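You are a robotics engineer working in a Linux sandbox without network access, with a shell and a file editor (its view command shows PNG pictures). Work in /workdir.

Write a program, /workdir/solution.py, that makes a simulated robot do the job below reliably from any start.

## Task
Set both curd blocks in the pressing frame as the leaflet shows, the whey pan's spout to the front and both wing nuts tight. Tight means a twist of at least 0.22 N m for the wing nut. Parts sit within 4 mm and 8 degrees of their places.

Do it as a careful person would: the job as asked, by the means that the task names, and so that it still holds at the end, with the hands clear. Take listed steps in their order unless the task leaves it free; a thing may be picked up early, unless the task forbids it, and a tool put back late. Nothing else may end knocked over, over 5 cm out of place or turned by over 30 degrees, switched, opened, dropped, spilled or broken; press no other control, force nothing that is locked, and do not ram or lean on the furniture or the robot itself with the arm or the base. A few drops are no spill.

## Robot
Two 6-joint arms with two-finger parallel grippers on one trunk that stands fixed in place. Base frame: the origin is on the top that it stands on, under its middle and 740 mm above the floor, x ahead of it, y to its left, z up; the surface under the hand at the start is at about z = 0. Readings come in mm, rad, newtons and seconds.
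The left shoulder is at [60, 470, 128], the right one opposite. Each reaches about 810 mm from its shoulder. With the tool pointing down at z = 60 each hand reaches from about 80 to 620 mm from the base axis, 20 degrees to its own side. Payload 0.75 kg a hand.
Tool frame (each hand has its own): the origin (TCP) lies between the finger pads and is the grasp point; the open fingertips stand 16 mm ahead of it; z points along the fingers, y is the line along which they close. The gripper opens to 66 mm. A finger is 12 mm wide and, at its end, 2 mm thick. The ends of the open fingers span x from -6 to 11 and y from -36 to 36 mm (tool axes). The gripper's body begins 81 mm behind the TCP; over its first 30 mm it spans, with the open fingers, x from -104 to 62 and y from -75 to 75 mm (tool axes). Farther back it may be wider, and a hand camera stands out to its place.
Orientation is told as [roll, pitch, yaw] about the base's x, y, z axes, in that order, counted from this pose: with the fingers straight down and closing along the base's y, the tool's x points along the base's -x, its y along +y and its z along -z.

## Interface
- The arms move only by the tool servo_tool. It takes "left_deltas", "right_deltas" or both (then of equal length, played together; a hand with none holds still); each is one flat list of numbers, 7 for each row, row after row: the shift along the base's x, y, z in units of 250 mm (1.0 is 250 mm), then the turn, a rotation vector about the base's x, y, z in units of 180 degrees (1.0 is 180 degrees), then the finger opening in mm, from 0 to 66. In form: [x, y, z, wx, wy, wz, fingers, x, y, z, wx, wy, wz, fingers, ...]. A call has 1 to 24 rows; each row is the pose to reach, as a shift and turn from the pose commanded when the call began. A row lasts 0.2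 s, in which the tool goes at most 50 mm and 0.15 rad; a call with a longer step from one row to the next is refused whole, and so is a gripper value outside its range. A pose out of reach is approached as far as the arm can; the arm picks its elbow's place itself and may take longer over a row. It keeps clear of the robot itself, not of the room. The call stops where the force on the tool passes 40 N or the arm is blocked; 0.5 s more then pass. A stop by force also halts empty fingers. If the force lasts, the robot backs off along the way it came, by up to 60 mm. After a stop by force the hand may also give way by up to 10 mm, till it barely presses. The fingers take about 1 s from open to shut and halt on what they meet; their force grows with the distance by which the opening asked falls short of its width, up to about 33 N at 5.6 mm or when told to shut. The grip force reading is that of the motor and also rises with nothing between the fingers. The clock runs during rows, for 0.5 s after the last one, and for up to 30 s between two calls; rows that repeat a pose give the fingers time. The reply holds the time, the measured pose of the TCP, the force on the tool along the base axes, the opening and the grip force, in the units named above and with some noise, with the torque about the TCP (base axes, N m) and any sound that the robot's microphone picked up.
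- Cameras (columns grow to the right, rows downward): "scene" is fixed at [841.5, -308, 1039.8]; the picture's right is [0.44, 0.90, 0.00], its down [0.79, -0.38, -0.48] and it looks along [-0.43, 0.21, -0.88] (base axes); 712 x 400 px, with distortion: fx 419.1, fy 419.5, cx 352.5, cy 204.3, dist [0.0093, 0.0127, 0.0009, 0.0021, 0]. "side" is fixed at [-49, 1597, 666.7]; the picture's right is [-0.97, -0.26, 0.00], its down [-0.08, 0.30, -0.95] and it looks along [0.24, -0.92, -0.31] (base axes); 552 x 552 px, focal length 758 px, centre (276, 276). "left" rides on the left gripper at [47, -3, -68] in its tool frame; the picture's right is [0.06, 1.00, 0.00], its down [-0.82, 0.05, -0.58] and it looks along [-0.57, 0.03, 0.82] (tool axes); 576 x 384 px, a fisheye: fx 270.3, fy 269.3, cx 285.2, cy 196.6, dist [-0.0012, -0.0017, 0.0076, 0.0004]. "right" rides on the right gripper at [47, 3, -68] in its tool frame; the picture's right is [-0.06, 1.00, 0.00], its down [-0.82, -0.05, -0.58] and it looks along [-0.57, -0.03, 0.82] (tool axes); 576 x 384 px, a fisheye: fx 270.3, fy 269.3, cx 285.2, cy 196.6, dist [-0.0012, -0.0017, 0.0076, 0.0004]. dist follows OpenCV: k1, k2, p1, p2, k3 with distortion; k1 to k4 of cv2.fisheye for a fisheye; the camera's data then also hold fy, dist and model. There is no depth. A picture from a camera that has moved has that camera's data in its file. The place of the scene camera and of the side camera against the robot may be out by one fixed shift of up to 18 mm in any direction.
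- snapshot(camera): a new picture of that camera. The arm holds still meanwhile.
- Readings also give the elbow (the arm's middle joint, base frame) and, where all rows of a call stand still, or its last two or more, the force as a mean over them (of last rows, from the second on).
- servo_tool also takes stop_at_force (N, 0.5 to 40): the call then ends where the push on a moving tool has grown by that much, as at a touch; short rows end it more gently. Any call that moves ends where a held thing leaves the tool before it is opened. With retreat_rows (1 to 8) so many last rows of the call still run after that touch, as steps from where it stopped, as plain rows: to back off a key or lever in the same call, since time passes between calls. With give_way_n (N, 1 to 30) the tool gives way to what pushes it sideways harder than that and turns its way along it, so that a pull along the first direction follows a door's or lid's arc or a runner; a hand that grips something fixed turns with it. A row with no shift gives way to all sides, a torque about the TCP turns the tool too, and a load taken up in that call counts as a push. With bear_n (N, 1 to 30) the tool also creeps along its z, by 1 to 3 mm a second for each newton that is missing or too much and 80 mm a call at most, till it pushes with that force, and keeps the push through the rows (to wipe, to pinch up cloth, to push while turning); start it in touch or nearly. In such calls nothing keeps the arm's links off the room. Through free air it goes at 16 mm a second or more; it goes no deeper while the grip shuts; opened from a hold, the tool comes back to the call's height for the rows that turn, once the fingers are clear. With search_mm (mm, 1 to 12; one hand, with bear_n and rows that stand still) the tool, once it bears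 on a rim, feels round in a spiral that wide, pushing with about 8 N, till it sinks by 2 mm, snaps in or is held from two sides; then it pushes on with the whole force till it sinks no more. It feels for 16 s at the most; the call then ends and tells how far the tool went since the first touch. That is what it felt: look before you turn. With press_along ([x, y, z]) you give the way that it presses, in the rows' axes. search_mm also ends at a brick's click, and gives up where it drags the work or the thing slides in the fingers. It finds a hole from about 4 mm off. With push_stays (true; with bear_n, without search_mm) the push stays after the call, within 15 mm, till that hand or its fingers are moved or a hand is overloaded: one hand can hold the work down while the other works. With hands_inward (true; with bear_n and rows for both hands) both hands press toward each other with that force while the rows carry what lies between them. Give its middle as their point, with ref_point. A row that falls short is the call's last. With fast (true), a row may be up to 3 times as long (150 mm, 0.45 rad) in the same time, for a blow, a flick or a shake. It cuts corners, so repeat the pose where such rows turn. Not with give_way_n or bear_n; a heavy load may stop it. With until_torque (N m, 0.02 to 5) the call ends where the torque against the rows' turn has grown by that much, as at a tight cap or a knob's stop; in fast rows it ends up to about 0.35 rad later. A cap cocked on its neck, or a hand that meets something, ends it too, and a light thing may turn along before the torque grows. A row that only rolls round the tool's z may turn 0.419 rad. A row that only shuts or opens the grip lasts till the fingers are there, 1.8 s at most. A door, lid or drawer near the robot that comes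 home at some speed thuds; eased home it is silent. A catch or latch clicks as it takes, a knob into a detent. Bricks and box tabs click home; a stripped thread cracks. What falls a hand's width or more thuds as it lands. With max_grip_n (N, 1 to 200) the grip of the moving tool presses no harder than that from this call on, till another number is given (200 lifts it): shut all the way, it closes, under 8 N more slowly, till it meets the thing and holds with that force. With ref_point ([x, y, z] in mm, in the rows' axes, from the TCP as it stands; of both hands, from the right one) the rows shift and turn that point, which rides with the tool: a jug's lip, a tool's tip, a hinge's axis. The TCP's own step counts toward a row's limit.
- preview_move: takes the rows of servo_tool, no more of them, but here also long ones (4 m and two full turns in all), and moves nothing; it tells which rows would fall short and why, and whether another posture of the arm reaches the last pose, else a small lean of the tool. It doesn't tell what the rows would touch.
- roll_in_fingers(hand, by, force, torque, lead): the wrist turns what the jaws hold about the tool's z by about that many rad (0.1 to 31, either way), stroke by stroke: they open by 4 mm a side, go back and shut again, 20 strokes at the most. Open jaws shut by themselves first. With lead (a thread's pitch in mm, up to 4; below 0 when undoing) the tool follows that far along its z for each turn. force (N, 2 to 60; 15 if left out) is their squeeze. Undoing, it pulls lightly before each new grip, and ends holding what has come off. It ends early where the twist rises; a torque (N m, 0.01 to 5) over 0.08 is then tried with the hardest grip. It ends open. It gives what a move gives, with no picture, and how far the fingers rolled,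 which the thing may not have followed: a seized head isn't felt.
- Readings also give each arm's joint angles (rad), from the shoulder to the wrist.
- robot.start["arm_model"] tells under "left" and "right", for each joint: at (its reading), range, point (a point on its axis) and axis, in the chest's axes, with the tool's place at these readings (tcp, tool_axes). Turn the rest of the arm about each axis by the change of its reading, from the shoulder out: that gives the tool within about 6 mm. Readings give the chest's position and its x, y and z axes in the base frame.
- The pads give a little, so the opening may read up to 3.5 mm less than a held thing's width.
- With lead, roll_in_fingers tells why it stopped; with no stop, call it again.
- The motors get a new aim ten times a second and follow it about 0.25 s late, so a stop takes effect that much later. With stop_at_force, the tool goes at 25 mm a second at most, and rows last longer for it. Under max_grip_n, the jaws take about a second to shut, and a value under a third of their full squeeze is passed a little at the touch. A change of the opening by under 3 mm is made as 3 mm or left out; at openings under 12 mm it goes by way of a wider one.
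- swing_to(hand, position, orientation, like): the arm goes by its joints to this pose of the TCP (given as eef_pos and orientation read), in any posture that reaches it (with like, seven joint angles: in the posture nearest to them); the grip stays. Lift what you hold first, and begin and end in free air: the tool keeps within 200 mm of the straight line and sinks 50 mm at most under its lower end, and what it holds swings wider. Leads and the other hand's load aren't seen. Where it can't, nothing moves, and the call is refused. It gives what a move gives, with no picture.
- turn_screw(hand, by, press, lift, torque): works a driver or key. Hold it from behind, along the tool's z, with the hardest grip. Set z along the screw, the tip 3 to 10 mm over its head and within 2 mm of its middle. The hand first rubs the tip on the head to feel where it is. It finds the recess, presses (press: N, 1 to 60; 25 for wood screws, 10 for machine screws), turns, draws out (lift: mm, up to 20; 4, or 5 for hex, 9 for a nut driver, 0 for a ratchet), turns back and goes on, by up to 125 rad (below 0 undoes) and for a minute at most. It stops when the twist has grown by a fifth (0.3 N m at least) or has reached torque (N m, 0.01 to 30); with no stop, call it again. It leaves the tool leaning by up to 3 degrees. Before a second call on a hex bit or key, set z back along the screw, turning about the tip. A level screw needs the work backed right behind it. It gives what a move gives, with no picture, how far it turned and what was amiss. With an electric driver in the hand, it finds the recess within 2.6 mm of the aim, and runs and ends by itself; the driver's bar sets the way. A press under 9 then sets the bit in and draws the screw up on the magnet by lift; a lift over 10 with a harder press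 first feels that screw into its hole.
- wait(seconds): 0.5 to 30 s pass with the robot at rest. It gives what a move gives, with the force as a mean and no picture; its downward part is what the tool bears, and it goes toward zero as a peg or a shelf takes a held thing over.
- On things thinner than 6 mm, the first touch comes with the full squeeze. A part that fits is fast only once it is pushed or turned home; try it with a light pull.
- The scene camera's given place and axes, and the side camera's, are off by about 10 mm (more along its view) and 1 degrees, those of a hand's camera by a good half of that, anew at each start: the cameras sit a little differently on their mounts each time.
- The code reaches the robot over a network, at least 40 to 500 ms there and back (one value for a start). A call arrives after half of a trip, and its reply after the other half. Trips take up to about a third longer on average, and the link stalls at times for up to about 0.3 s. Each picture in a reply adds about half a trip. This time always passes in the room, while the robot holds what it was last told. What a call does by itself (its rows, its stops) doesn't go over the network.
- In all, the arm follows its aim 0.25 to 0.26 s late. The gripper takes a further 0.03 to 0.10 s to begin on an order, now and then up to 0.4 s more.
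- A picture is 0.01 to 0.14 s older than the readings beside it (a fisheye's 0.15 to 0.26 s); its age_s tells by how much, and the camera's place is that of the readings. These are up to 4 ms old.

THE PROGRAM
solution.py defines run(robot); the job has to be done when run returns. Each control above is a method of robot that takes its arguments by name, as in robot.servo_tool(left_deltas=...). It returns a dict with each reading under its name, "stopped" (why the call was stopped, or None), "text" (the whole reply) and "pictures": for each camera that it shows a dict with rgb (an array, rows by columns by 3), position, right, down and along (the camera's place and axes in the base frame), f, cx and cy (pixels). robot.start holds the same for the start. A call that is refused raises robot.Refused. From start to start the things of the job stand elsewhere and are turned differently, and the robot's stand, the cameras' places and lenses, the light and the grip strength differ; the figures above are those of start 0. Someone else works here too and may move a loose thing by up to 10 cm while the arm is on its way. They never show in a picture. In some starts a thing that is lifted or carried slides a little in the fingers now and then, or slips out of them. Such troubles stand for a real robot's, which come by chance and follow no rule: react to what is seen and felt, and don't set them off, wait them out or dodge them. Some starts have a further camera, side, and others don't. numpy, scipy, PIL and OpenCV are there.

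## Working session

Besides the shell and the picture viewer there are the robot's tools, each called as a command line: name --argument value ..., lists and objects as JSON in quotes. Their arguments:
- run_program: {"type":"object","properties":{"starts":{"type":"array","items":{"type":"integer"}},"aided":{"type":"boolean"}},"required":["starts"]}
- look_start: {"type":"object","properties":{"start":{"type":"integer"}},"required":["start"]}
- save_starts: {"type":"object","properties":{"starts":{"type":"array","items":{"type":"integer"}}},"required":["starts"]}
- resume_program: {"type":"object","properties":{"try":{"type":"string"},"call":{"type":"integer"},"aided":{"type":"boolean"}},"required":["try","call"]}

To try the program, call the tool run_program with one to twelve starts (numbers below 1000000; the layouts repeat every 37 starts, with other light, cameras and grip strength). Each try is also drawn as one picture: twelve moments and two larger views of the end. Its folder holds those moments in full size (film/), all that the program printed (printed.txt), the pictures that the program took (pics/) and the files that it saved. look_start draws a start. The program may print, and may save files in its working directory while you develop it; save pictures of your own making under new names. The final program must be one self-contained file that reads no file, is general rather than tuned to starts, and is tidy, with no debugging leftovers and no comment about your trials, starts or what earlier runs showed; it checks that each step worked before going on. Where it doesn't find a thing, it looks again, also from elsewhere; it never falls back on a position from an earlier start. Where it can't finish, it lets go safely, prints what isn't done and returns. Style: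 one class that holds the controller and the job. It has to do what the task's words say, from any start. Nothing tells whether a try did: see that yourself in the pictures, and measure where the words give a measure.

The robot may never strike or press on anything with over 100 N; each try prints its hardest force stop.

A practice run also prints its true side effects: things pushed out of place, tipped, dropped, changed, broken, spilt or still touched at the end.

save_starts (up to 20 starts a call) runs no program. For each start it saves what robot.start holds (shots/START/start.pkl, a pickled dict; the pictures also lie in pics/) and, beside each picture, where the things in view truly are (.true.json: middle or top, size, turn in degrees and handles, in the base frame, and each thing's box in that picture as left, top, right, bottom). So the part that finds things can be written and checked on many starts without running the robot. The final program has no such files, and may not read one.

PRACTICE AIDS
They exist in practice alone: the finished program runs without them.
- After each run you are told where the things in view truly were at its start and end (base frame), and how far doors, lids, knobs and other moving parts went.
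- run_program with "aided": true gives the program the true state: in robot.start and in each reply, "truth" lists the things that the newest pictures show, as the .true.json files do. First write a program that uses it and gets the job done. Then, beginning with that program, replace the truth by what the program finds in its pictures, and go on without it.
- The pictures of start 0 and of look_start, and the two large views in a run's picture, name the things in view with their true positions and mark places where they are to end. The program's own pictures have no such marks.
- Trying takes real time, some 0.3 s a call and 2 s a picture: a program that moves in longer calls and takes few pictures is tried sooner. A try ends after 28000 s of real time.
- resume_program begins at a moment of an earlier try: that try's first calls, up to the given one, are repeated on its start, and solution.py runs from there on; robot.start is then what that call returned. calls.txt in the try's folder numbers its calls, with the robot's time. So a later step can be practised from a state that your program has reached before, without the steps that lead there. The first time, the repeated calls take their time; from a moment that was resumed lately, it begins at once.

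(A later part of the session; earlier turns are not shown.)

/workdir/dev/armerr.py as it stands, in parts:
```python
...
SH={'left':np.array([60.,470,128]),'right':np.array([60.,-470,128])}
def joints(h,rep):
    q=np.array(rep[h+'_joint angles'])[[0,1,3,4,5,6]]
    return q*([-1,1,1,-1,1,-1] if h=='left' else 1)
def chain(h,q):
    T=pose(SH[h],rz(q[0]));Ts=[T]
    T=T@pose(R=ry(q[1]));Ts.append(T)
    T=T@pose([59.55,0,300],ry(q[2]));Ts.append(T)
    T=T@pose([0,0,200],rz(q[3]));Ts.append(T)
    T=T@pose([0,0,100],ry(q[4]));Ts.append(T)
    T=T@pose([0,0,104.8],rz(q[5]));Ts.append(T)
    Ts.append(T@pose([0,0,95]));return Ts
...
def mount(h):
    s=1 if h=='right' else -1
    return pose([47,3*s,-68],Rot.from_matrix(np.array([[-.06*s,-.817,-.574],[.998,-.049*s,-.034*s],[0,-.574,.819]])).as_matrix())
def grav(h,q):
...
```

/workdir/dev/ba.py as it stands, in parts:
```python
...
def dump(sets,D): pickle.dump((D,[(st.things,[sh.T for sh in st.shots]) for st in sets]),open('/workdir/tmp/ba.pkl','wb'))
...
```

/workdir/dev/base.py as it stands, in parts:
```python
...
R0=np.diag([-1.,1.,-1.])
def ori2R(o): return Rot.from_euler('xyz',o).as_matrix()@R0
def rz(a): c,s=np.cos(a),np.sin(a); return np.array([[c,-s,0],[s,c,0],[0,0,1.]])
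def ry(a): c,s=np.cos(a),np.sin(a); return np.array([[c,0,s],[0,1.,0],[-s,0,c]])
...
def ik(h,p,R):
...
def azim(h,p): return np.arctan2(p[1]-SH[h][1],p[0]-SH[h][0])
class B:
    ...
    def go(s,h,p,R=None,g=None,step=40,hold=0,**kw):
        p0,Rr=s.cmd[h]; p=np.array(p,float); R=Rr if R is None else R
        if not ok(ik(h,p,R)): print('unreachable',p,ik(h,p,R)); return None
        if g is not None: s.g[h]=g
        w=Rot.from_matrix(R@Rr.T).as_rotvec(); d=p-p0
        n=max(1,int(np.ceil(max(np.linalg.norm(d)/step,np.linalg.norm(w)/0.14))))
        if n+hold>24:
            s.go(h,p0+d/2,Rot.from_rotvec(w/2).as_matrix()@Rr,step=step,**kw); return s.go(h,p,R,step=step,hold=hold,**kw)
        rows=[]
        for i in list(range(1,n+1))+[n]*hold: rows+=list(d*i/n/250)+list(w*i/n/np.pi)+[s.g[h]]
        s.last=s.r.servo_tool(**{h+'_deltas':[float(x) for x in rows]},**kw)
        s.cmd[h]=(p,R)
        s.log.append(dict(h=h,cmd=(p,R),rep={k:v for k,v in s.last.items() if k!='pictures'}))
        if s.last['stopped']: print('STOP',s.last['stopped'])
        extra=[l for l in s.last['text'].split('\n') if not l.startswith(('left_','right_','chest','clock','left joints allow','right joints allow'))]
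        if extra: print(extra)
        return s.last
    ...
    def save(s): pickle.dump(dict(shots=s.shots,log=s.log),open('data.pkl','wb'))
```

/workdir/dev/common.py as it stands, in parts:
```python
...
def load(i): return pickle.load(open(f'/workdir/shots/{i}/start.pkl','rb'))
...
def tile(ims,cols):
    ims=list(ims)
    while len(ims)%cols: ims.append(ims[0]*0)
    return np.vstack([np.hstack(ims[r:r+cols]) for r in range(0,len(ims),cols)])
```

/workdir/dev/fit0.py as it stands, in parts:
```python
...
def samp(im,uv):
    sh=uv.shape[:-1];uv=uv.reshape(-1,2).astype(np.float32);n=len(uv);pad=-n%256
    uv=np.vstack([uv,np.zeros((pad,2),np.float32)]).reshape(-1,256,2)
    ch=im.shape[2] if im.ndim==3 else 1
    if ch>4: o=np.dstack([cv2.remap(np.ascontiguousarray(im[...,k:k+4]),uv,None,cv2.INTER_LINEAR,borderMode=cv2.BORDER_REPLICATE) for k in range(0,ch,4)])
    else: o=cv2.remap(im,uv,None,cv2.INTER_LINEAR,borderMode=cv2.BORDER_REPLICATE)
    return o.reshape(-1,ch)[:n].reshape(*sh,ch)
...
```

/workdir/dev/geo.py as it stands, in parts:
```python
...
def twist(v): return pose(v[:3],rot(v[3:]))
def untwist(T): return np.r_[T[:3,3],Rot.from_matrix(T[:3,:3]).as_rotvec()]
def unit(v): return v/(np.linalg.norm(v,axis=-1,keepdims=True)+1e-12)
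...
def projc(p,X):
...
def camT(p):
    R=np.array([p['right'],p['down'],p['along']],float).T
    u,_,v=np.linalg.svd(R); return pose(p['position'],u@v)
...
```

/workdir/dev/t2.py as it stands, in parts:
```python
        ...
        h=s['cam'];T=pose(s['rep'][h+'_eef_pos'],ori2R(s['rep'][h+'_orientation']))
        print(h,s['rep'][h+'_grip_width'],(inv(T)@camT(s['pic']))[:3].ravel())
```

View /workdir/tmp/a.png

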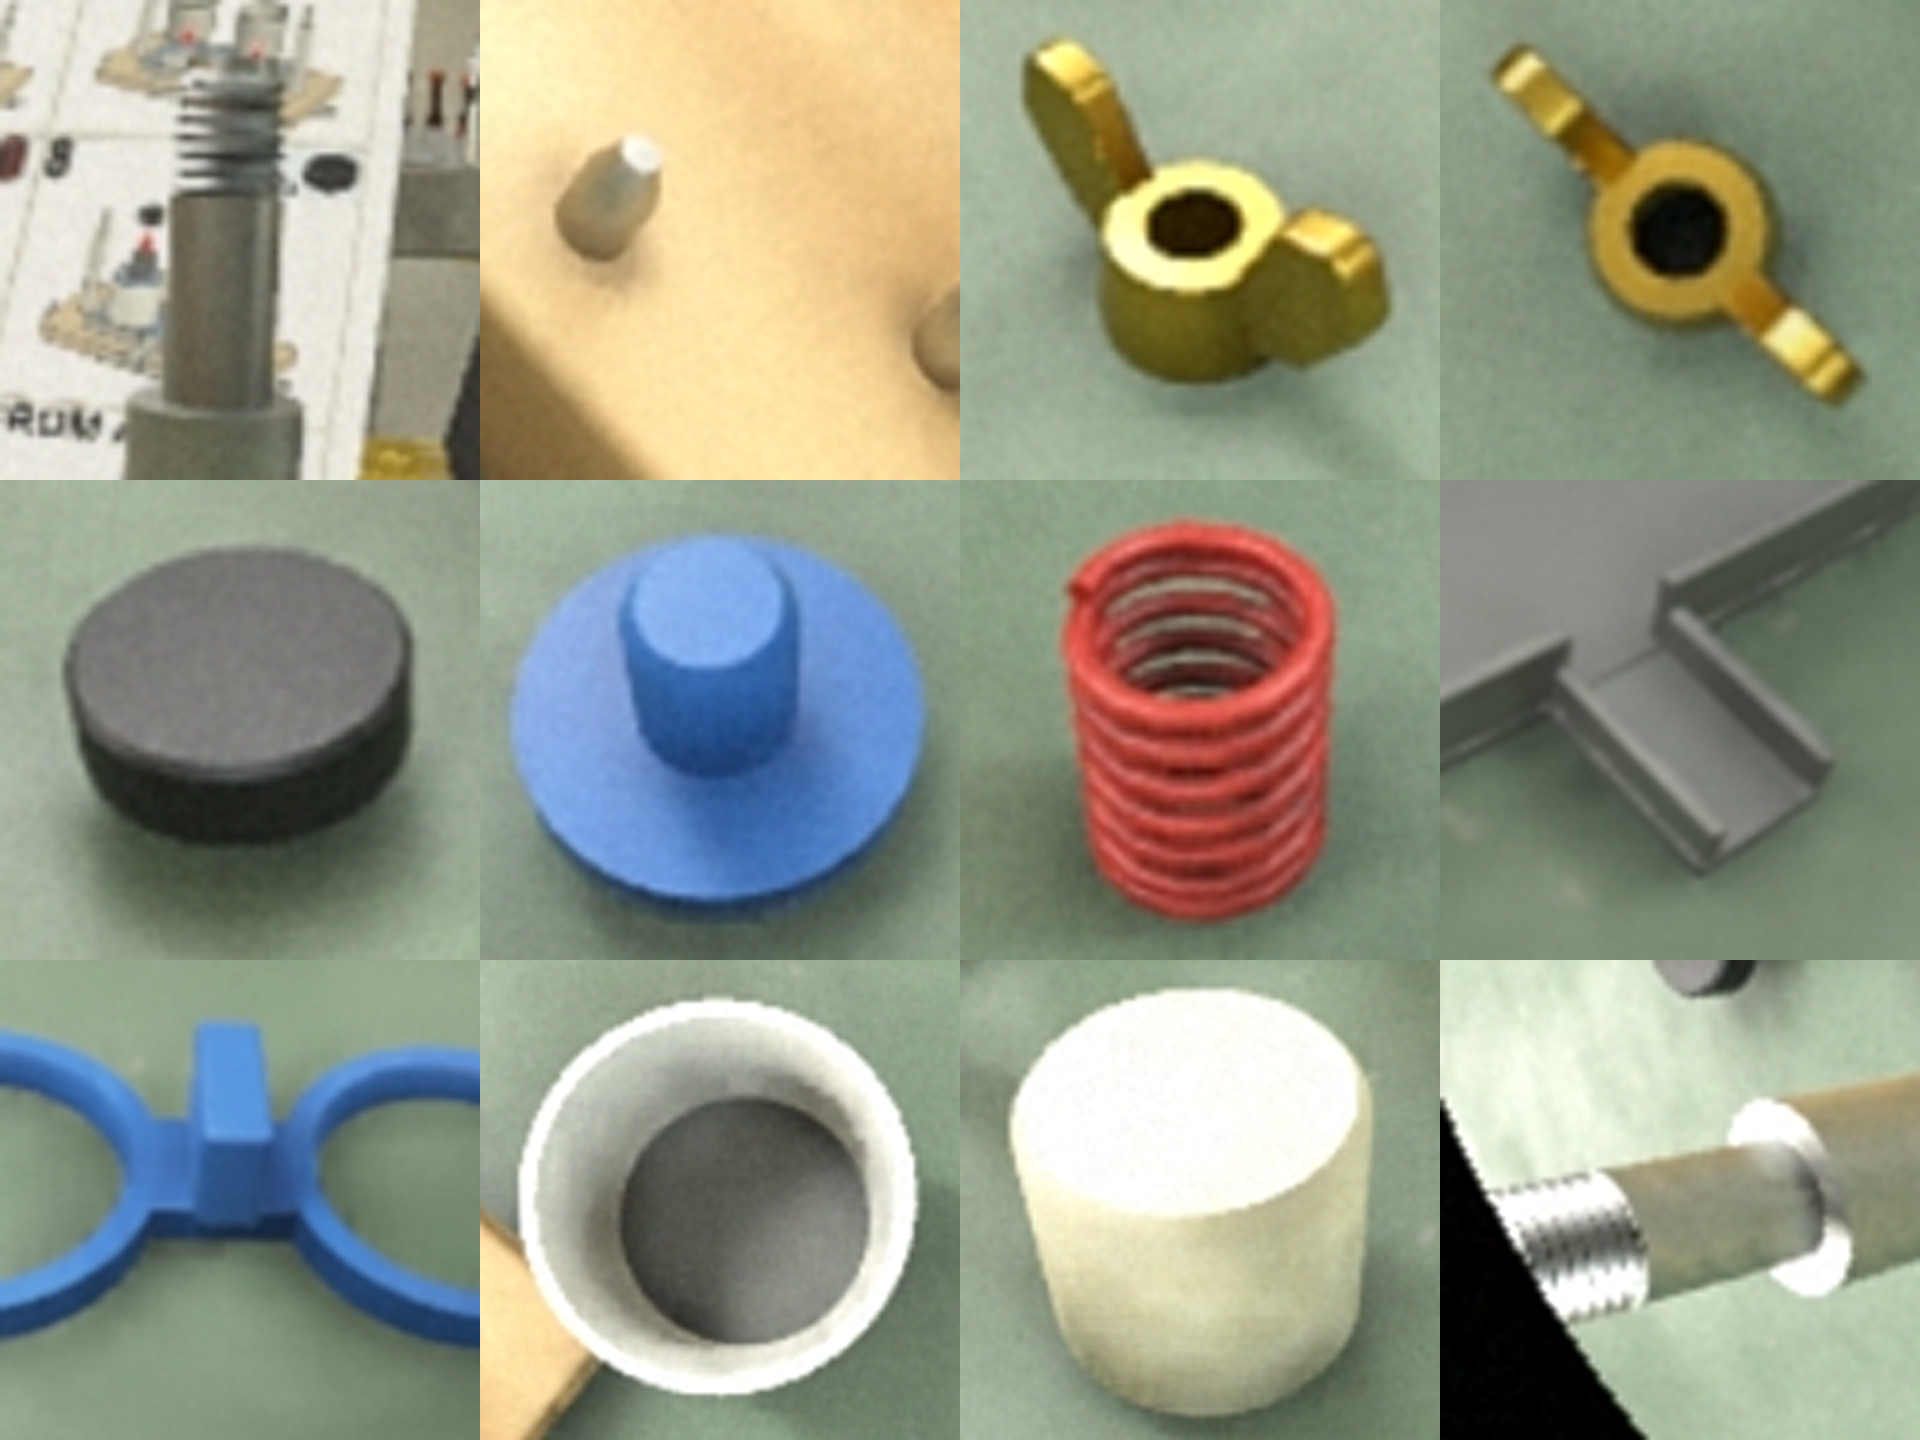

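```bash
cd /workdir/dev; cat > fing.py <<'E'
from armerr import *
import scipy.sparse as sp
recs=[]
for i in range(37):
    s=load(i)
    for h in('left','right'): recs.append(((i,h),s['pictures'][h],s[h+'_grip_width']))
for i in (0,4):
    for s in pickle.load(open(f'/workdir/runs/007_start{i}/data.pkl','rb'))['shots']:
        if s['tag']=='finger': recs.append(((i,s['cam']),s['pic'],s['rep'][s['cam']+'_grip_width']))
keys=sorted({r[0] for r in recs});M={k:np.zeros(6) for k in keys}
# tip far, tip near, inner far base, outer near tip, outer near base
g0=dict(xa=-6.,xb=6.,za=16.,zb=16.,ya=0.,yb=0.,xc=-13.,yc=0.,xd=13.,yd=27.,ye=2.)
names=list(g0);g=np.array([g0[k] for k in names])
def pts(g,w):
    d=NS(**dict(zip(names,g)));P=[];D=[]
    for s in(-1,1):
        A=np.array([d.xa,d.ya,d.za]);B=np.array([d.xb,d.yb,d.zb]);C=np.array([d.xc,d.yc,-30]);E=np.array([d.xb,d.ye,d.zb]);F=np.array([d.xd,d.yd,-30])
        for a,b,f,sg in((A,B,np.linspace(.15,.85,8),1),(A,C,np.linspace(.06,1.,25),-1),(E,F,np.linspace(.06,.7,20),1)):
            P.append((a+(b-a)*f[:,None]+[0,w/2,0])*[1,s,1]);D.append(np.tile(unit(b-a)*[1,s,1]*s*sg,(len(f),1)))
    return np.vstack(P),np.vstack(D)
def pr(key,pic,w,g,m):
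    P,D=pts(g,w);T=inv(mount(key[1])@twist(m));uv=projc(pic,xf(T,P));t=unit(projc(pic,xf(T,P+.2*D))-uv);return uv,t[:,::-1]*[1,-1]
ims=[np.log(cv2.GaussianBlur(r[1]['rgb'].astype(np.float32),(0,0),.6).mean(2)+10) for r in recs]
lin=[r[1]['rgb'].astype(np.float32).mean(2) for r in recs]
for it,reach in enumerate([45,30,20,12,8,5,3,2,2,2]):
    n=len(g)+6*len(keys);H=np.zeros((n,n));b=np.zeros(n);tot=[0,0];dbg=[]
    for (key,pic,w),L,li in zip(recs,ims,lin):
        uv,nn=pr(key,pic,w,g,M[key]);off=np.arange(-reach-3,reach+3.1,.5);q=uv[:,None]+nn[:,None]*off[:,None]
        I=samp(L,q)[...,0];j=np.arange(6,len(off)-6);sc=np.minimum(I[:,j+5]-I[:,j-5],1)*(I[:,j-5]<np.log(95))*np.exp(-.5*(off[j]/reach/1.5)**2)
        jb=j[sc.argmax(1)];r_=np.arange(len(uv));I=samp(li,q)[...,0];G=np.gradient(I,axis=1);ww=jb[:,None]+np.arange(-3,4);jp=ww[r_,G[r_[:,None],ww].argmax(1)];ww=jp[:,None]+np.arange(-3,4)
        gg=np.maximum(G[r_[:,None],ww]-.5*G[r_,jp][:,None],0)+1e-6;m=uv+nn*((gg*off[ww]).sum(1)/gg.sum(1))[:,None]
        wt=(sc.max(1)>.4)*(uv[:,1]<375)*1.
        if w<30: wt[8:33]=0;wt[61:86]=0
        if w<50: wt[45:53]=0;wt[98:]=0
        if w<5: wt[:8]=0;wt[53:61]=0
        f=lambda g,mm:((pr(key,pic,w,g,mm)[0]-m)*nn).sum(1)
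        r=f(g,M[key]);J=np.array([(f(g+e*1e-4,M[key])-r)/1e-4 for e in np.eye(len(g))]+[(f(g,M[key]+e*1e-5)-r)/1e-5 for e in np.eye(6)]).T
        W=wt/(1+(r/(.4*reach))**2)**1.5*(1 if reach<6 else .05);c=np.r_[np.arange(len(g)),len(g)+6*keys.index(key)+np.arange(6)]
        H[np.ix_(c,c)]+=J.T@(J*W[:,None]);b[c]+=J.T@(W*r);tot[0]+=(W*r*r).sum();tot[1]+=W.sum();dbg.append((uv,W))
    p=np.r_[1/np.array([2,2,1,1,.3,.3,4,1,5,5,1])**2,np.tile(1/np.array([4,4,4,.005,.005,.005])**2,len(keys))]
    x=np.r_[g-np.array([g0[k] for k in names]),np.concatenate([M[k] for k in keys])]
    dx=-np.linalg.solve(H+np.diag(p),b+p*x);g=g+dx[:len(g)]
    for i,k in enumerate(keys): M[k]=M[k]+dx[len(g)+6*i:][:6]
    print(reach,np.sqrt(tot[0]/tot[1]),tot[1],g)
A=np.array([M[k] for k in keys]);print(A.mean(0),A.std(0),np.abs(A).max(0));print(names)
for k in keys:
    if k[0] in(0,4): print(k,M[k][:3],np.degrees(M[k][3:]))
out=[]
for i in(0,1,8,9,21,30,76,77,80):
    im=recs[i][1]['rgb'].copy()
    for u,w in zip(*dbg[i]): cv2.circle(im,tuple(int(x*8) for x in u),6,(0,255,0) if w>.5 else (255,0,0),-1,cv2.LINE_AA,3)
    out.append(im)
save('a',tile(out,3));pickle.dump(M,open('/workdir/tmp/mounts.pkl','wb'))
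E
python3 fing.py
cat > fric.py <<'E'
from armerr import *
from base import ik
for i in (0,4):
  log=pickle.load(open(f'/workdir/runs/007_start{i}/data.pkl','rb'))['log']
  for h in('right','left'):
    L=[l for l in log if l['h']==h];Q=np.array([joints(h,l['rep']) for l in L]);C=np.array([ik(h,*l['cmd']) for l in L]);G=np.array([grav(h,q) for q in Q])
    E=C-Q;dq=np.diff(Q,axis=0,prepend=Q[:1]);dc=np.diff(C,axis=0,prepend=C[:1]);print(i,h)
    for j in range(6):
        m=(np.abs(dq[:,j])>.003)&(np.abs(E[:,j])<.1)
        A=np.c_[np.sign(dq[m,j]),G[m,j],np.ones(m.sum())];x=np.linalg.lstsq(A,E[m,j],rcond=None)[0]
        big=np.abs(dq[m,j])>.03
        print('  ',j,m.sum(),x*1000,'sd',(E[m,j]-A@x).std()*1000,'big',((E[m,j]-A[:,1:]@x[1:])*A[:,0])[big].mean()*1000,'small',((E[m,j]-A[:,1:]@x[1:])*A[:,0])[~big].mean()*1000,'G',G[:,j].min(),G[:,j].max())
E
python3 fric.py 2>&1 | sed -E 's/([0-9]\.[0-9]{2})[0-9]+/\1/g'
```

```text
45 9.532871558937977 289.5783999188798 [ -2.775   8.915  12.881  16.77    0.485  -0.352 -15.978   3.217  17.292  21.366   0.785]
30 2.3605404864928525 411.87170393183413 [ -1.029   9.133  15.253  15.996  -0.176  -0.304 -15.094   3.031  18.224  20.518   0.261]
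20 0.9831896962024365 429.38709064208433 [ -0.939   9.265  15.61   15.601  -0.196  -0.203 -14.931   2.995  18.282  20.644   0.536]
12 0.58485069416969 430.7968448937518 [ -0.91    9.255  15.695  15.581  -0.196  -0.19  -14.858   2.99   18.308  20.55    0.6  ]
8 0.4661651219630871 426.4864210649066 [ -0.902   9.254  15.697  15.582  -0.195  -0.185 -14.832   2.987  18.325  20.474   0.602]
5 0.412752497841931 8255.15132680141 [ -0.776   9.308  15.496  15.994  -0.262  -0.012 -16.408   3.832  18.261  20.63   -0.043]
3 0.21038098649226972 8376.172609996078 [ -0.799   9.258  15.529  15.993  -0.237  -0.003 -16.556   3.916  18.268  20.602   0.099]
2 0.1848369015182034 8083.391256367756 [ -0.818   9.231  15.563  15.987  -0.221  -0.003 -16.586   3.934  18.248  20.673   0.187]
2 0.18653233512190634 8071.94374441803 [ -0.823   9.217  15.57   15.986  -0.217  -0.003 -16.613   3.949  18.236  20.718   0.24 ]
2 0.1864256165281334 8074.088799216369 [ -0.826   9.207  15.576  15.982  -0.215  -0.004 -16.627   3.958  18.229  20.745   0.278]
[-0.194  0.344  0.254 -0.     0.    -0.001] [3.401 3.257 6.215 0.003 0.004 0.006] [ 7.972  7.315 14.571  0.008  0.009  0.013]
['xa', 'xb', 'za', 'zb', 'ya', 'yb', 'xc', 'yc', 'xd', 'yd', 'ye']
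(0, 'left') [-0.085 -4.378  3.935] [ 0.063  0.205 -0.181]
(0, 'right') [-2.69   4.948 -2.083] [ 0.273 -0.54   0.204]
(4, 'left') [-6.258  2.783  5.549] [-0.072  0.249 -0.29 ]
(4, 'right') [ 0.874 -2.619 -5.515] [ 0.45  -0.418  0.247]
0 right
   0 29 [2.00 0.    6.25] sd 5.03 big 1.28 small 3.61 G 0.0 0.0
   1 24 [18.24 -2.01  6.01] sd 5.29 big 18.32 small 17.84 G 2.58 7.71
   2 32 [ 6.43 -0.50  0.28] sd 9.28 big 7.25 small 5.23 G 3.16 3.72
   3 22 [  5.74  45.34 -11.87] sd 7.97 big 6.22 small 2.66 G -0.29 0.36
   4 33 [ 4.46 -7.70 -4.78] sd 10.59 big 4.91 small 3.84 G -0.17 0.31
   5 30 [   1.63 -112.19    9.17] sd 5.74 big 0.06 small 4.33 G -0.03 0.04
0 left
   0 25 [ 3.28  0.    -8.50] sd 6.58 big 3.17 small 3.55 G 0.0 0.0
   1 24 [16.44 -2.09  7.81] sd 9.01 big 16.28 small 17.06 G 2.55 7.43
   2 37 [  5.74 -10.9    39.08] sd 10.41 big 5.39 small 6.16 G 3.13 3.74
   3 21 [ 3.10 42.32  16.96] sd 7.80 big 3.01 small 3.64 G -0.38 0.31
   4 32 [  1.7  -20.92  -6.4 ] sd 10.98 big 1.63 small 1.79 G -0.17 0.32
   5 24 [   4.45 -123.41  -11.01 ] sd 10.11 big 4.34 small 4.87 G -0.03 0.03
4 right
   0 26 [ 1.44  0.    -4.14] sd 4.57 big 1.32 small 1.86 G 0.0 0.0
   1 23 [15.45 -3.52 11.95] sd 6.19 big 14.85 small 19.47 G 2.48 7.74
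   2 31 [  3.49  22.41 -93.22] sd 6.59 big 2.66 small 4.63 G 3.14 3.72
   3 20 [ 3.61 35.25  0.54] sd 3.50 big 3.75 small 0.91 G -0.29 0.37
   4 29 [2.38  3.36 4.91] sd 5.57 big 1.53 small 3.75 G -0.17 0.31
   5 24 [  1.55 -66.49  -2.74] sd 5.18 big 1.33 small 2.38 G -0.04 0.03
4 left
   0 26 [3.36  0.    1.87] sd 4.31 big 3.63 small 2.73 G 0.0 0.0
   1 24 [17.34 -3.29 10.03] sd 5.76 big 17.60 small 16.37 G 2.54 7.48
   2 37 [ 6.55 -9.41  26.97] sd 5.92 big 5.83 small 7.39 G 3.15 3.74
   3 20 [ 5.43 47.49   2.23] sd 4.52 big 6.10 small 1.59 G -0.39 0.30
   4 32 [3.46 4.34  0.23] sd 3.62 big 3.53 small 3.36 G -0.17 0.32
   5 24 [   3.06 -149.12    -0.70] sd 5.37 big 2.26 small 6.11 G -0.03 0.03
```

View /workdir/tmp/a.png

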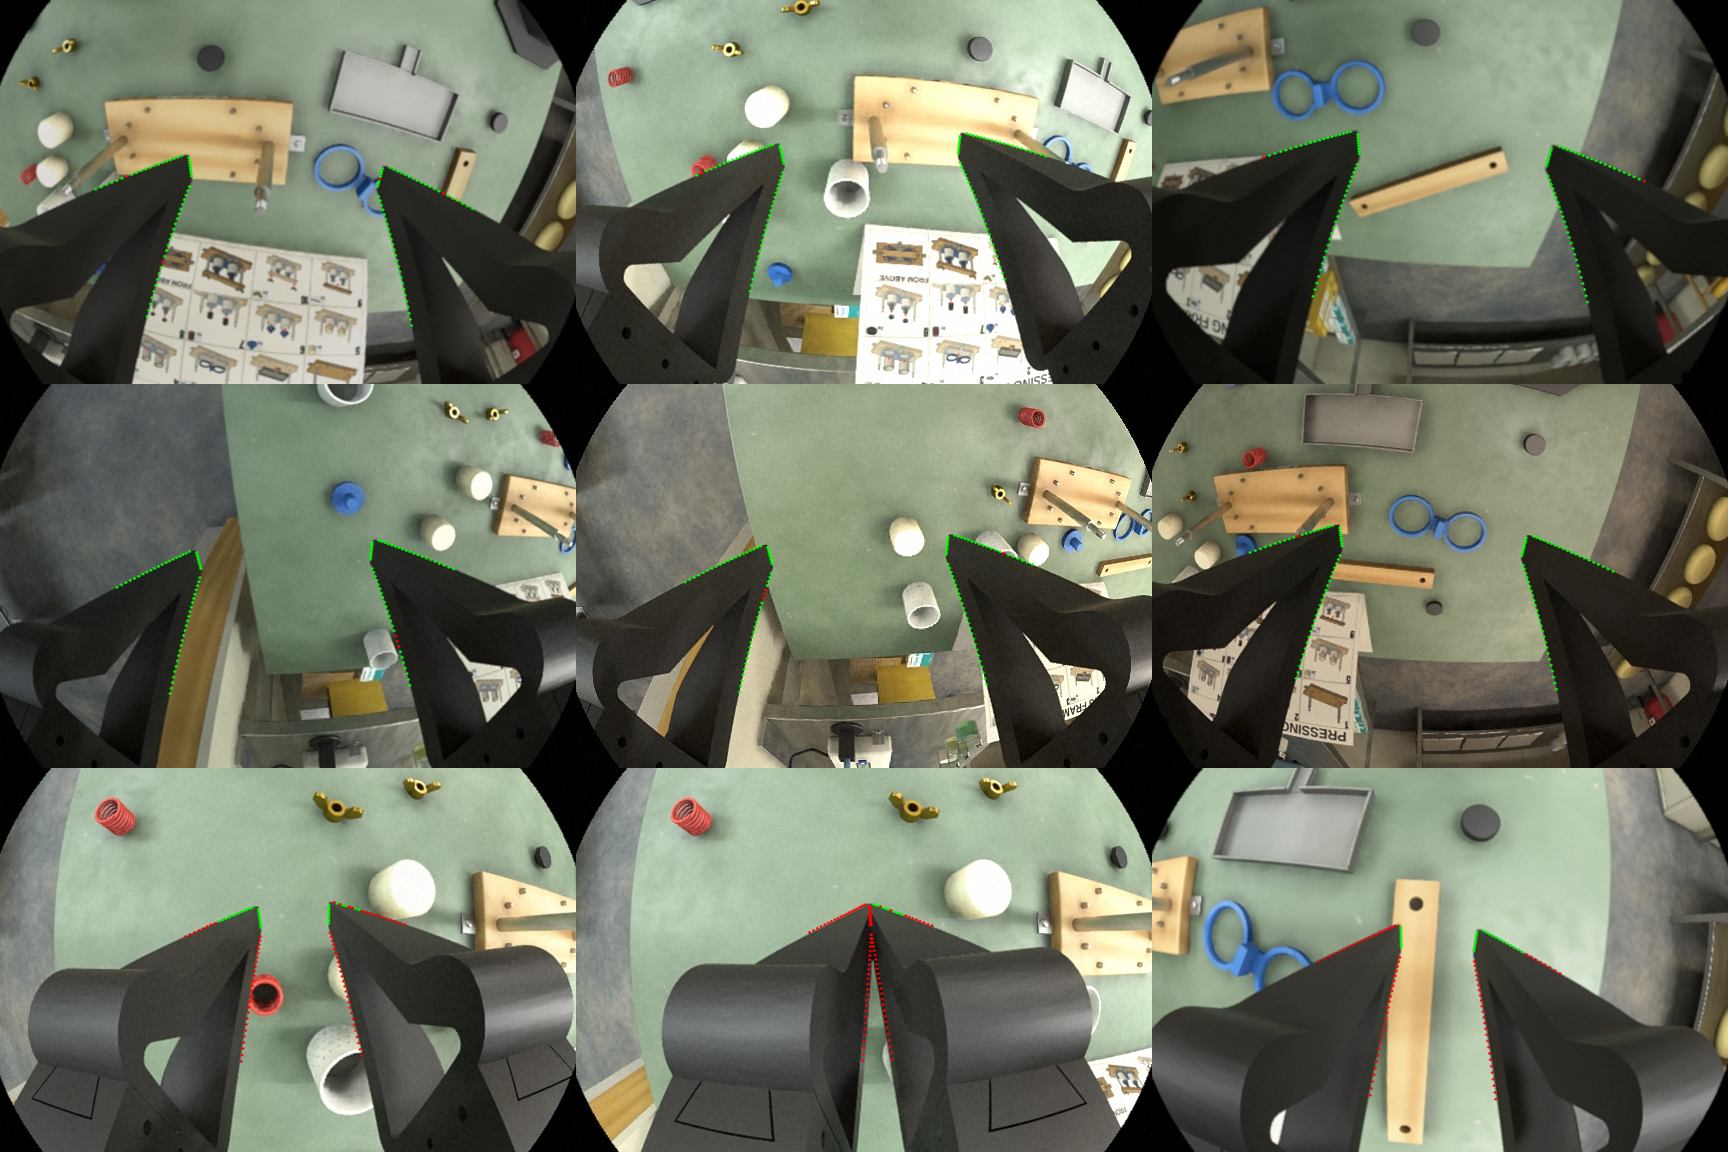

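```bash
cd /workdir/dev; cat > fric.py <<'E'
from armerr import *
from base import ik
def jac(h,q):
    Ts=chain(h,q);p=Ts[-1][:3,3];J=np.zeros((6,6))
    for j in range(6):
        a=Ts[j][:3,[2,1,1,2,1,2][j]];J[:3,j]=np.cross(a,p-Ts[j][:3,3]);J[3:,j]=a
    return J
if __name__=='__main__':
 for i in (0,4):
  log=pickle.load(open(f'/workdir/runs/007_start{i}/data.pkl','rb'))['log']
  for h in('right','left'):
    L=[l for l in log if l['h']==h];Q=np.array([joints(h,l['rep']) for l in L]);G=np.array([grav(h,q) for q in Q])
    TAU=np.array([jac(h,q).T@np.r_[np.array(l['rep'][h+'_wrist_force'])/1000,l['rep'][h+'_torque']] for q,l in zip(Q,L)])
    dq=np.diff(Q,axis=0,prepend=Q[:1]);RS=ori2R(load(i)[h+'_orientation'])
    def E_(x): return np.array([ik(h,l['cmd'][0]+x[:3],l['cmd'][1]@RS.T@rot(x[3:6])@RS) for l in L])-Q
    def fit(x,pr=False):
        E=E_(x);out=[]
        for j in range(6):
            A=np.c_[TAU[:,j],G[:,j]+1e-9];c=np.linalg.lstsq(A,E[:,j],rcond=None)[0];r=E[:,j]-A@c;out.append(r)
            m=np.abs(dq[:,j])>.003;A2=np.c_[np.sign(dq[m,j]),G[m,j]+1e-12];c2=np.linalg.lstsq(A2,E[m,j],rcond=1e-6)[0]
            if pr: print('  ',j,'per tau,G',c*1000,'sd %.1f'%(r.std()*1000),'| sign,G',c2*1000,'sd %.1f'%((E[m,j]-A2@c2).std()*1000),'tau*sign %.2f sd %.2f'%((TAU[m,j]*A2[:,0]).mean(),(TAU[m,j]*A2[:,0]).std()))
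        return np.concatenate(out)*1000
    x=least_squares(fit,np.zeros(6),x_scale=[1,1,1,.003,.003,.003],diff_step=None,loss='soft_l1').x;print(i,h,x,load(i)[h+'_orientation']);fit(x,True)
E
python3 fric.py
```

```text
0 right [-0.402 -0.667  4.385  0.013 -0.005  0.   ] [-0.009, 0.005, -0.005]
   0 per tau,G [-2.583e+00  7.327e+08] sd 3.6 | sign,G [3.255 0.   ] sd 3.2 tau*sign -0.12 sd 0.33
   1 per tau,G [ 1.764 -3.356] sd 15.0 | sign,G [15.916 -2.246] sd 6.5 tau*sign 0.15 sd 0.49
   2 per tau,G [-3.636 -1.713] sd 4.2 | sign,G [ 5.385 -1.664] sd 4.4 tau*sign -1.53 sd 0.82
   3 per tau,G [1.714 2.357] sd 4.0 | sign,G [ 3.7   14.908] sd 4.2 tau*sign 0.02 sd 0.11
   4 per tau,G [  1.892 -12.296] sd 5.0 | sign,G [ 2.658 -6.598] sd 4.6 tau*sign 0.50 sd 0.95
   5 per tau,G [   5.876 -123.167] sd 3.3 | sign,G [   2.206 -113.454] sd 3.0 tau*sign -0.00 sd 0.02
0 left [ 0.287  1.811  8.135 -0.021 -0.011 -0.001] [0.01, 0.007, 0.0]
   0 per tau,G [-5.385e+00  1.898e+09] sd 3.6 | sign,G [ 3.586 -0.   ] sd 2.4 tau*sign -0.13 sd 0.30
   1 per tau,G [ 6.456 -3.617] sd 14.1 | sign,G [17.818 -2.724] sd 4.6 tau*sign 0.31 sd 0.57
   2 per tau,G [-3.54 -2.25] sd 4.9 | sign,G [ 5.493 -2.458] sd 5.6 tau*sign -1.65 sd 0.66
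   3 per tau,G [12.205 -4.171] sd 4.8 | sign,G [ 2.147 -4.532] sd 3.7 tau*sign 0.02 sd 0.12
   4 per tau,G [  1.27  -11.429] sd 3.4 | sign,G [  2.16  -14.538] sd 3.5 tau*sign 1.01 sd 0.55
   5 per tau,G [-45.248  55.938] sd 5.9 | sign,G [  3.224 -21.999] sd 4.2 tau*sign -0.01 sd 0.02
4 right [-0.748  1.98  -0.861 -0.002 -0.009  0.   ] [-0.001, 0.007, 0.003]
   0 per tau,G [-3.707e-01  1.454e+09] sd 3.9 | sign,G [1.538 0.   ] sd 3.2 tau*sign -0.16 sd 0.32
   1 per tau,G [ 7.874 -2.905] sd 13.6 | sign,G [15.681 -1.401] sd 6.3 tau*sign 0.40 sd 0.66
   2 per tau,G [-4.901 -2.457] sd 6.2 | sign,G [ 6.408 -2.775] sd 10.4 tau*sign -1.70 sd 1.10
   3 per tau,G [-4.854 -3.022] sd 2.4 | sign,G [ 1.422 -1.465] sd 2.0 tau*sign -0.03 sd 0.15
   4 per tau,G [  2.111 -20.649] sd 4.5 | sign,G [  3.202 -21.146] sd 5.2 tau*sign 0.68 sd 1.11
   5 per tau,G [ 20.459 -73.481] sd 4.9 | sign,G [  2.182 -70.534] sd 4.2 tau*sign -0.00 sd 0.03
4 left [-0.288 -0.471  4.403 -0.003 -0.016 -0.005] [0.003, 0.009, 0.002]
   0 per tau,G [-5.087e+00 -2.777e+08] sd 3.1 | sign,G [3.641 0.   ] sd 2.5 tau*sign -0.09 sd 0.33
   1 per tau,G [ 6.076 -3.5  ] sd 13.5 | sign,G [16.691 -3.024] sd 5.9 tau*sign 0.25 sd 0.52
   2 per tau,G [-3.926 -1.847] sd 4.4 | sign,G [ 5.858 -2.129] sd 5.5 tau*sign -1.55 sd 0.66
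   3 per tau,G [ 1.929 -9.325] sd 2.6 | sign,G [ 2.8   -4.827] sd 2.7 tau*sign 0.01 sd 0.11
   4 per tau,G [  1.626 -15.803] sd 3.1 | sign,G [  2.702 -14.978] sd 2.9 tau*sign 0.96 sd 0.54
   5 per tau,G [-18.123  22.444] sd 3.7 | sign,G [  2.8   -15.397] sd 3.5 tau*sign -0.01 sd 0.02
```

```bash
cd /workdir/dev; python3 - <<'E'
from armerr import *
for h in('left','right'):
    A=[]
    for i in range(37):
        s=load(i);T=pose(s[h+'_eef_pos'],ori2R(s[h+'_orientation']));A.append(inv(T)@camT(s['pictures'][h]))
    A=np.array(A);print(h,np.round(A.mean(0)[:3],4).tolist(),A.std(0)[:3,3]);print(Rot.from_matrix(A.mean(0)[:3,:3]).as_euler('xyz'),Rot.from_matrix(A.mean(0)[:3,:3]).as_euler('XYZ'))
    print(np.array([untwist(inv(fk(h,joints(h,load(i))))@pose(load(i)[h+'_eef_pos'],ori2R(load(i)[h+'_orientation']))) for i in range(37)]).mean(0))
print({(s['pictures']['left']['f'],s['pictures']['left']['cx'],s['pictures']['right']['cy']) for s in map(load,range(37))})
E
cd ..; cat > dev/ex1.py <<'E'
PLAY=np.array([3.,16.,5.5,2.5,2.5,2.5])*1e-3
SAG=np.array([0,-13,-7,0,0,0])*1e-3
def pose(p,R):
    T=np.eye(4);T[:3,:3]=R;T[:3,3]=p;return T
def fk(h,q):
    T=pose(SH[h],rz(q[0])@ry(q[1]))@pose([59.55,0,300],ry(q[2]))@pose([0,0,300],rz(q[3])@ry(q[4])@rz(q[5]))
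    return T@pose([0,0,199.8],np.eye(3))
class M:
    def __init__(s,r,h):
        s.r=r;s.h=h;s.take(r.start);s.c=s.q+SAG;s.log=[]
    def take(s,rep): s.rep=rep;s.q=ik(s.h,np.array(rep[s.h+'_eef_pos']),ori2R(rep[s.h+'_orientation']))
    def go(s,qt,hold=1,pre=True):
        d=qt-s.q;play=s.c-s.q-SAG;new=np.where(np.abs(d)>8e-4,np.sign(d)*PLAY*.9,play*.5)
        n=int(np.ceil(max(np.linalg.norm(fk(s.h,qt)[:3,3]-fk(s.h,s.q)[:3,3])/25,np.abs(d).max()/.06,1)))
        cs=[s.q+SAG+new+d*k/n for k in ([0] if pre else [])+list(range(1,n+1))+[n]*hold]
        T0=fk(s.h,s.c);rows=[]
        for c in cs[:24]:
            T=fk(s.h,c);rows+=list((T-T0)[:3,3]/250)+list(Rot.from_matrix(T[:3,:3]@T0[:3,:3].T).as_rotvec()/np.pi)+[66]
        q0=s.q;c0=s.c
        s.take(s.r.servo_tool(**{s.h+'_deltas':[float(x) for x in rows]}))
        s.log.append((q0,c0,c,s.q,qt))
        s.c=s.q+SAG+np.clip(c-s.q-SAG,-PLAY,PLAY)
        return (fk(s.h,s.q)-fk(s.h,qt))[:3,3],(s.q-qt)*1000
def run(robot):
    rng=np.random.default_rng(0);L={}
    for h,sg in(('right',1),('left',-1)):
        m=M(robot,h);home=ik(h,[300,-sg*400,300],R0);m.go(home)
        for base in([330,-sg*200,200],[360,-sg*20,200]):
            R=rz(azim(h,base))@ry(-.3)@R0
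            for k in range(8):
                p=np.array(base)+rng.normal(size=3)*[3,3,3]+[0,0,30*(k%2)*(k>3)]
                qt=ik(h,p,R);out=''
                for it in range(3):
                    e,eq=m.go(qt);out+=' %s'%np.round(e,1)
                    if it==0: out+=' %s |'%np.round(eq).astype(int)
                q=m.q;m.take(robot.wait(seconds=2));out+=' drift %s'%np.round((fk(h,m.q)-fk(h,q))[:3,3],1)
                if h=='right':print(out)
        m.go(home);L[h]=m.log
    pickle.dump(L,open('data.pkl','wb'))
E
cat dev/base.py dev/ex1.py > solution.py
```

```text
left [[0.0594, -0.8167, -0.574, 46.972], [0.9982, 0.0486, 0.0341, -2.7299], [-0.0, -0.575, 0.8182, -68.6181]] [0.844 0.818 0.239]
[-0.613  0.     1.511] [-0.042 -0.611  1.498]
[-0.113  0.003 -0.063 -0.    -0.001 -0.001]
right [[-0.0601, -0.8168, -0.5738, 46.8756], [0.9982, -0.0492, -0.0345, 2.7811], [-0.0001, -0.5749, 0.8182, -68.8856]] [0.644 0.463 0.54 ]
[-0.612  0.     1.631] [ 0.042 -0.611  1.644]
[-0.012  0.054 -0.078 -0.    -0.001  0.001]
{(270.3, 285.2, 196.6)}
```

run_program --starts '[5]'

```text
start 5: the program ran to its end; ended at 279 s after 132 calls; force stops 0; side effects: none; picture: runs/008_start5/film.png
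truly, at the start (base frame, mm): whey pan middle [327.0, 351.0, 9.0], turned -95.0 degrees; mould guide middle [196.0, 129.0, 15.0], turned 158.0 degrees; baby mould middle [454.0, -424.0, 33.0], turned -2.0 degrees; curd block middle [362.0, -148.0, 23.0], turned -106.0 degrees; mould follower middle [467.0, -141.0, 18.0], turned -72.0 degrees; press spring middle [280.0, -236.0, 20.0], turned 17.0 degrees; spring pad middle [165.0, 367.0, 9.0], turned -180.0 degrees; baby mould middle [127.0, -346.0, 33.0], turned 64.0 degrees; curd block middle [377.0, -268.0, 23.0], turned -65.0 degrees; mould follower middle [653.0, -245.0, 18.0], turned 99.0 degrees; press spring middle [670.0, -167.0, 20.0], turned -133.0 degrees; spring pad middle [305.0, 522.0, 9.0], turned -135.0 degrees; pressing bar middle [508.0, 296.0, 9.0], turned -103.0 degrees; wing nut middle [231.0, -35.0, 13.0], turned 131.0 degrees; wing nut middle [277.0, -140.0, 13.0], turned 82.0 degrees
truly, at the end (base frame, mm): whey pan middle [327.0, 351.0, 9.0], turned -95.0 degrees; mould guide middle [196.0, 129.0, 15.0], turned 158.0 degrees; baby mould middle [454.0, -424.0, 33.0], turned -2.0 degrees; curd block middle [362.0, -148.0, 23.0], turned -106.0 degrees; mould follower middle [467.0, -141.0, 18.0], turned -72.0 degrees; press spring middle [280.0, -236.0, 20.0], turned 17.0 degrees; spring pad middle [165.0, 367.0, 9.0], turned -180.0 degrees; baby mould middle [127.0, -346.0, 33.0], turned 64.0 degrees; curd block middle [377.0, -268.0, 23.0], turned -65.0 degrees; mould follower middle [653.0, -245.0, 18.0], turned 99.0 degrees; press spring middle [670.0, -167.0, 20.0], turned -133.0 degrees; spring pad middle [305.0, 522.0, 9.0], turned -135.0 degrees; pressing bar middle [508.0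, 296.0, 9.0], turned -103.0 degrees; wing nut middle [231.0, -35.0, 13.0], turned 131.0 degrees; wing nut middle [277.0, -140.0, 13.0], turned 82.0 degrees
 [ 2.  -0.1 -3.5] [-1 12 -3 -5  1  1] | [ 0.   0.4 -5.8] [-1.5 -0.3 -2.2] drift [0.3 0.2 0.8]
 [ 0.3  0.1 -1. ] [ 1  1  2 -2 -3  0] | [-0.1  0.4 -0.7] [-0.3  0.1  1.4] drift [0.3 0.1 1.1]
 [ 0.1 -0.7 -0.3] [ 0  2 -2 -4  5  1] | [ 1.1  1.3 -0.6] [ 0.1  0.6 -1. ] drift [0.1 0.  0.8]
 [0.7 0.5 0.4] [-1  1 -2  1 -1 -3] | [-0.9 -1.  -1. ] [-1.1 -1.1  0.1] drift [0.2 0.4 0.5]
 [-0.9  1.3  1.1] [ 6 -2 -1 -3 -1 10] | [-1.   1.2  0.5] [-0.2 -0.2 -0.1] drift [ 0.1 -0.9 -1.7]
 [ 1.2 -1.7 -1.3] [ -6  -2   7   0  -7 -17] | [ 0.4 -0.7  0.6] [-0.3 -0.2  0.6] drift [-0.  -0.  -0.2]
 [ 1.7 -0.2  3.4] [-5 -2 -7  2  3 -8] | [-0.3 -0.4  0.2] [-0.8  0.5 -0.9] drift [0.2 0.3 0. ]
 [ 1.8 -0.4 -3.8] [-5  9  1  2 -1  0] | [ 0.4 -0.9  0.7] [0.5 0.2 1.2] drift [-0.1  0.  -0.4]
 [-2.8 -1.7 -3. ] [  3 -10  25  -2 -11   7] | [-0.9  1.1  0.9] [0.2 1.  1.2] drift [ 0.1 -0.2  0.4]
 [ 2.4  1.9 -6. ] [-1 17 -8 -2 -1 -1] | [ 0.2  0.3 -0.5] [-0.1  0.1 -0.3] drift [-0.3 -0.3  0.2]
 [-0.2 -1.3  0.7] [ 0 -3  2 -3  3 -6] | [-0.4  0.8  1.3] [0.3 0.  1.1] drift [-0.1  0.2  0.3]
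 [-1.3 -0.6  2.7] [  3 -11   9  -5  -6   6] | [-0.4  0.4  0.3] [0.3 0.1 0.2] drift [-0.3 -0.2 -0.7]
 [ 1.1 -0.  -6.6] [-3  9  5  4 -4  0] | [ 0.1 -0.4 -2.7] [ 0.7 -0.3 -1.5] drift [0.2 0.2 2.2]
 [-1.8 -1.6  5.5] [  1 -20  16   0 -11   1] | [0.6 1.2 0.9] [1.1 1.  0.5] drift [-0.2 -0.   0. ]
 [-0.8  0.5 -6.9] [ 2 10  5  0  0  1] | [-0.   1.1 -2.9] [-0.2  0.8 -1.2] drift [ 0.  -0.4  0.5]
 [ 0.1 -1.5  4.8] [ -2 -12   5   0  -5  -1] | [-0.3 -0.2  1.3] [ 0.5  1.  -0.2] drift [0.1 0.3 0.2]
```

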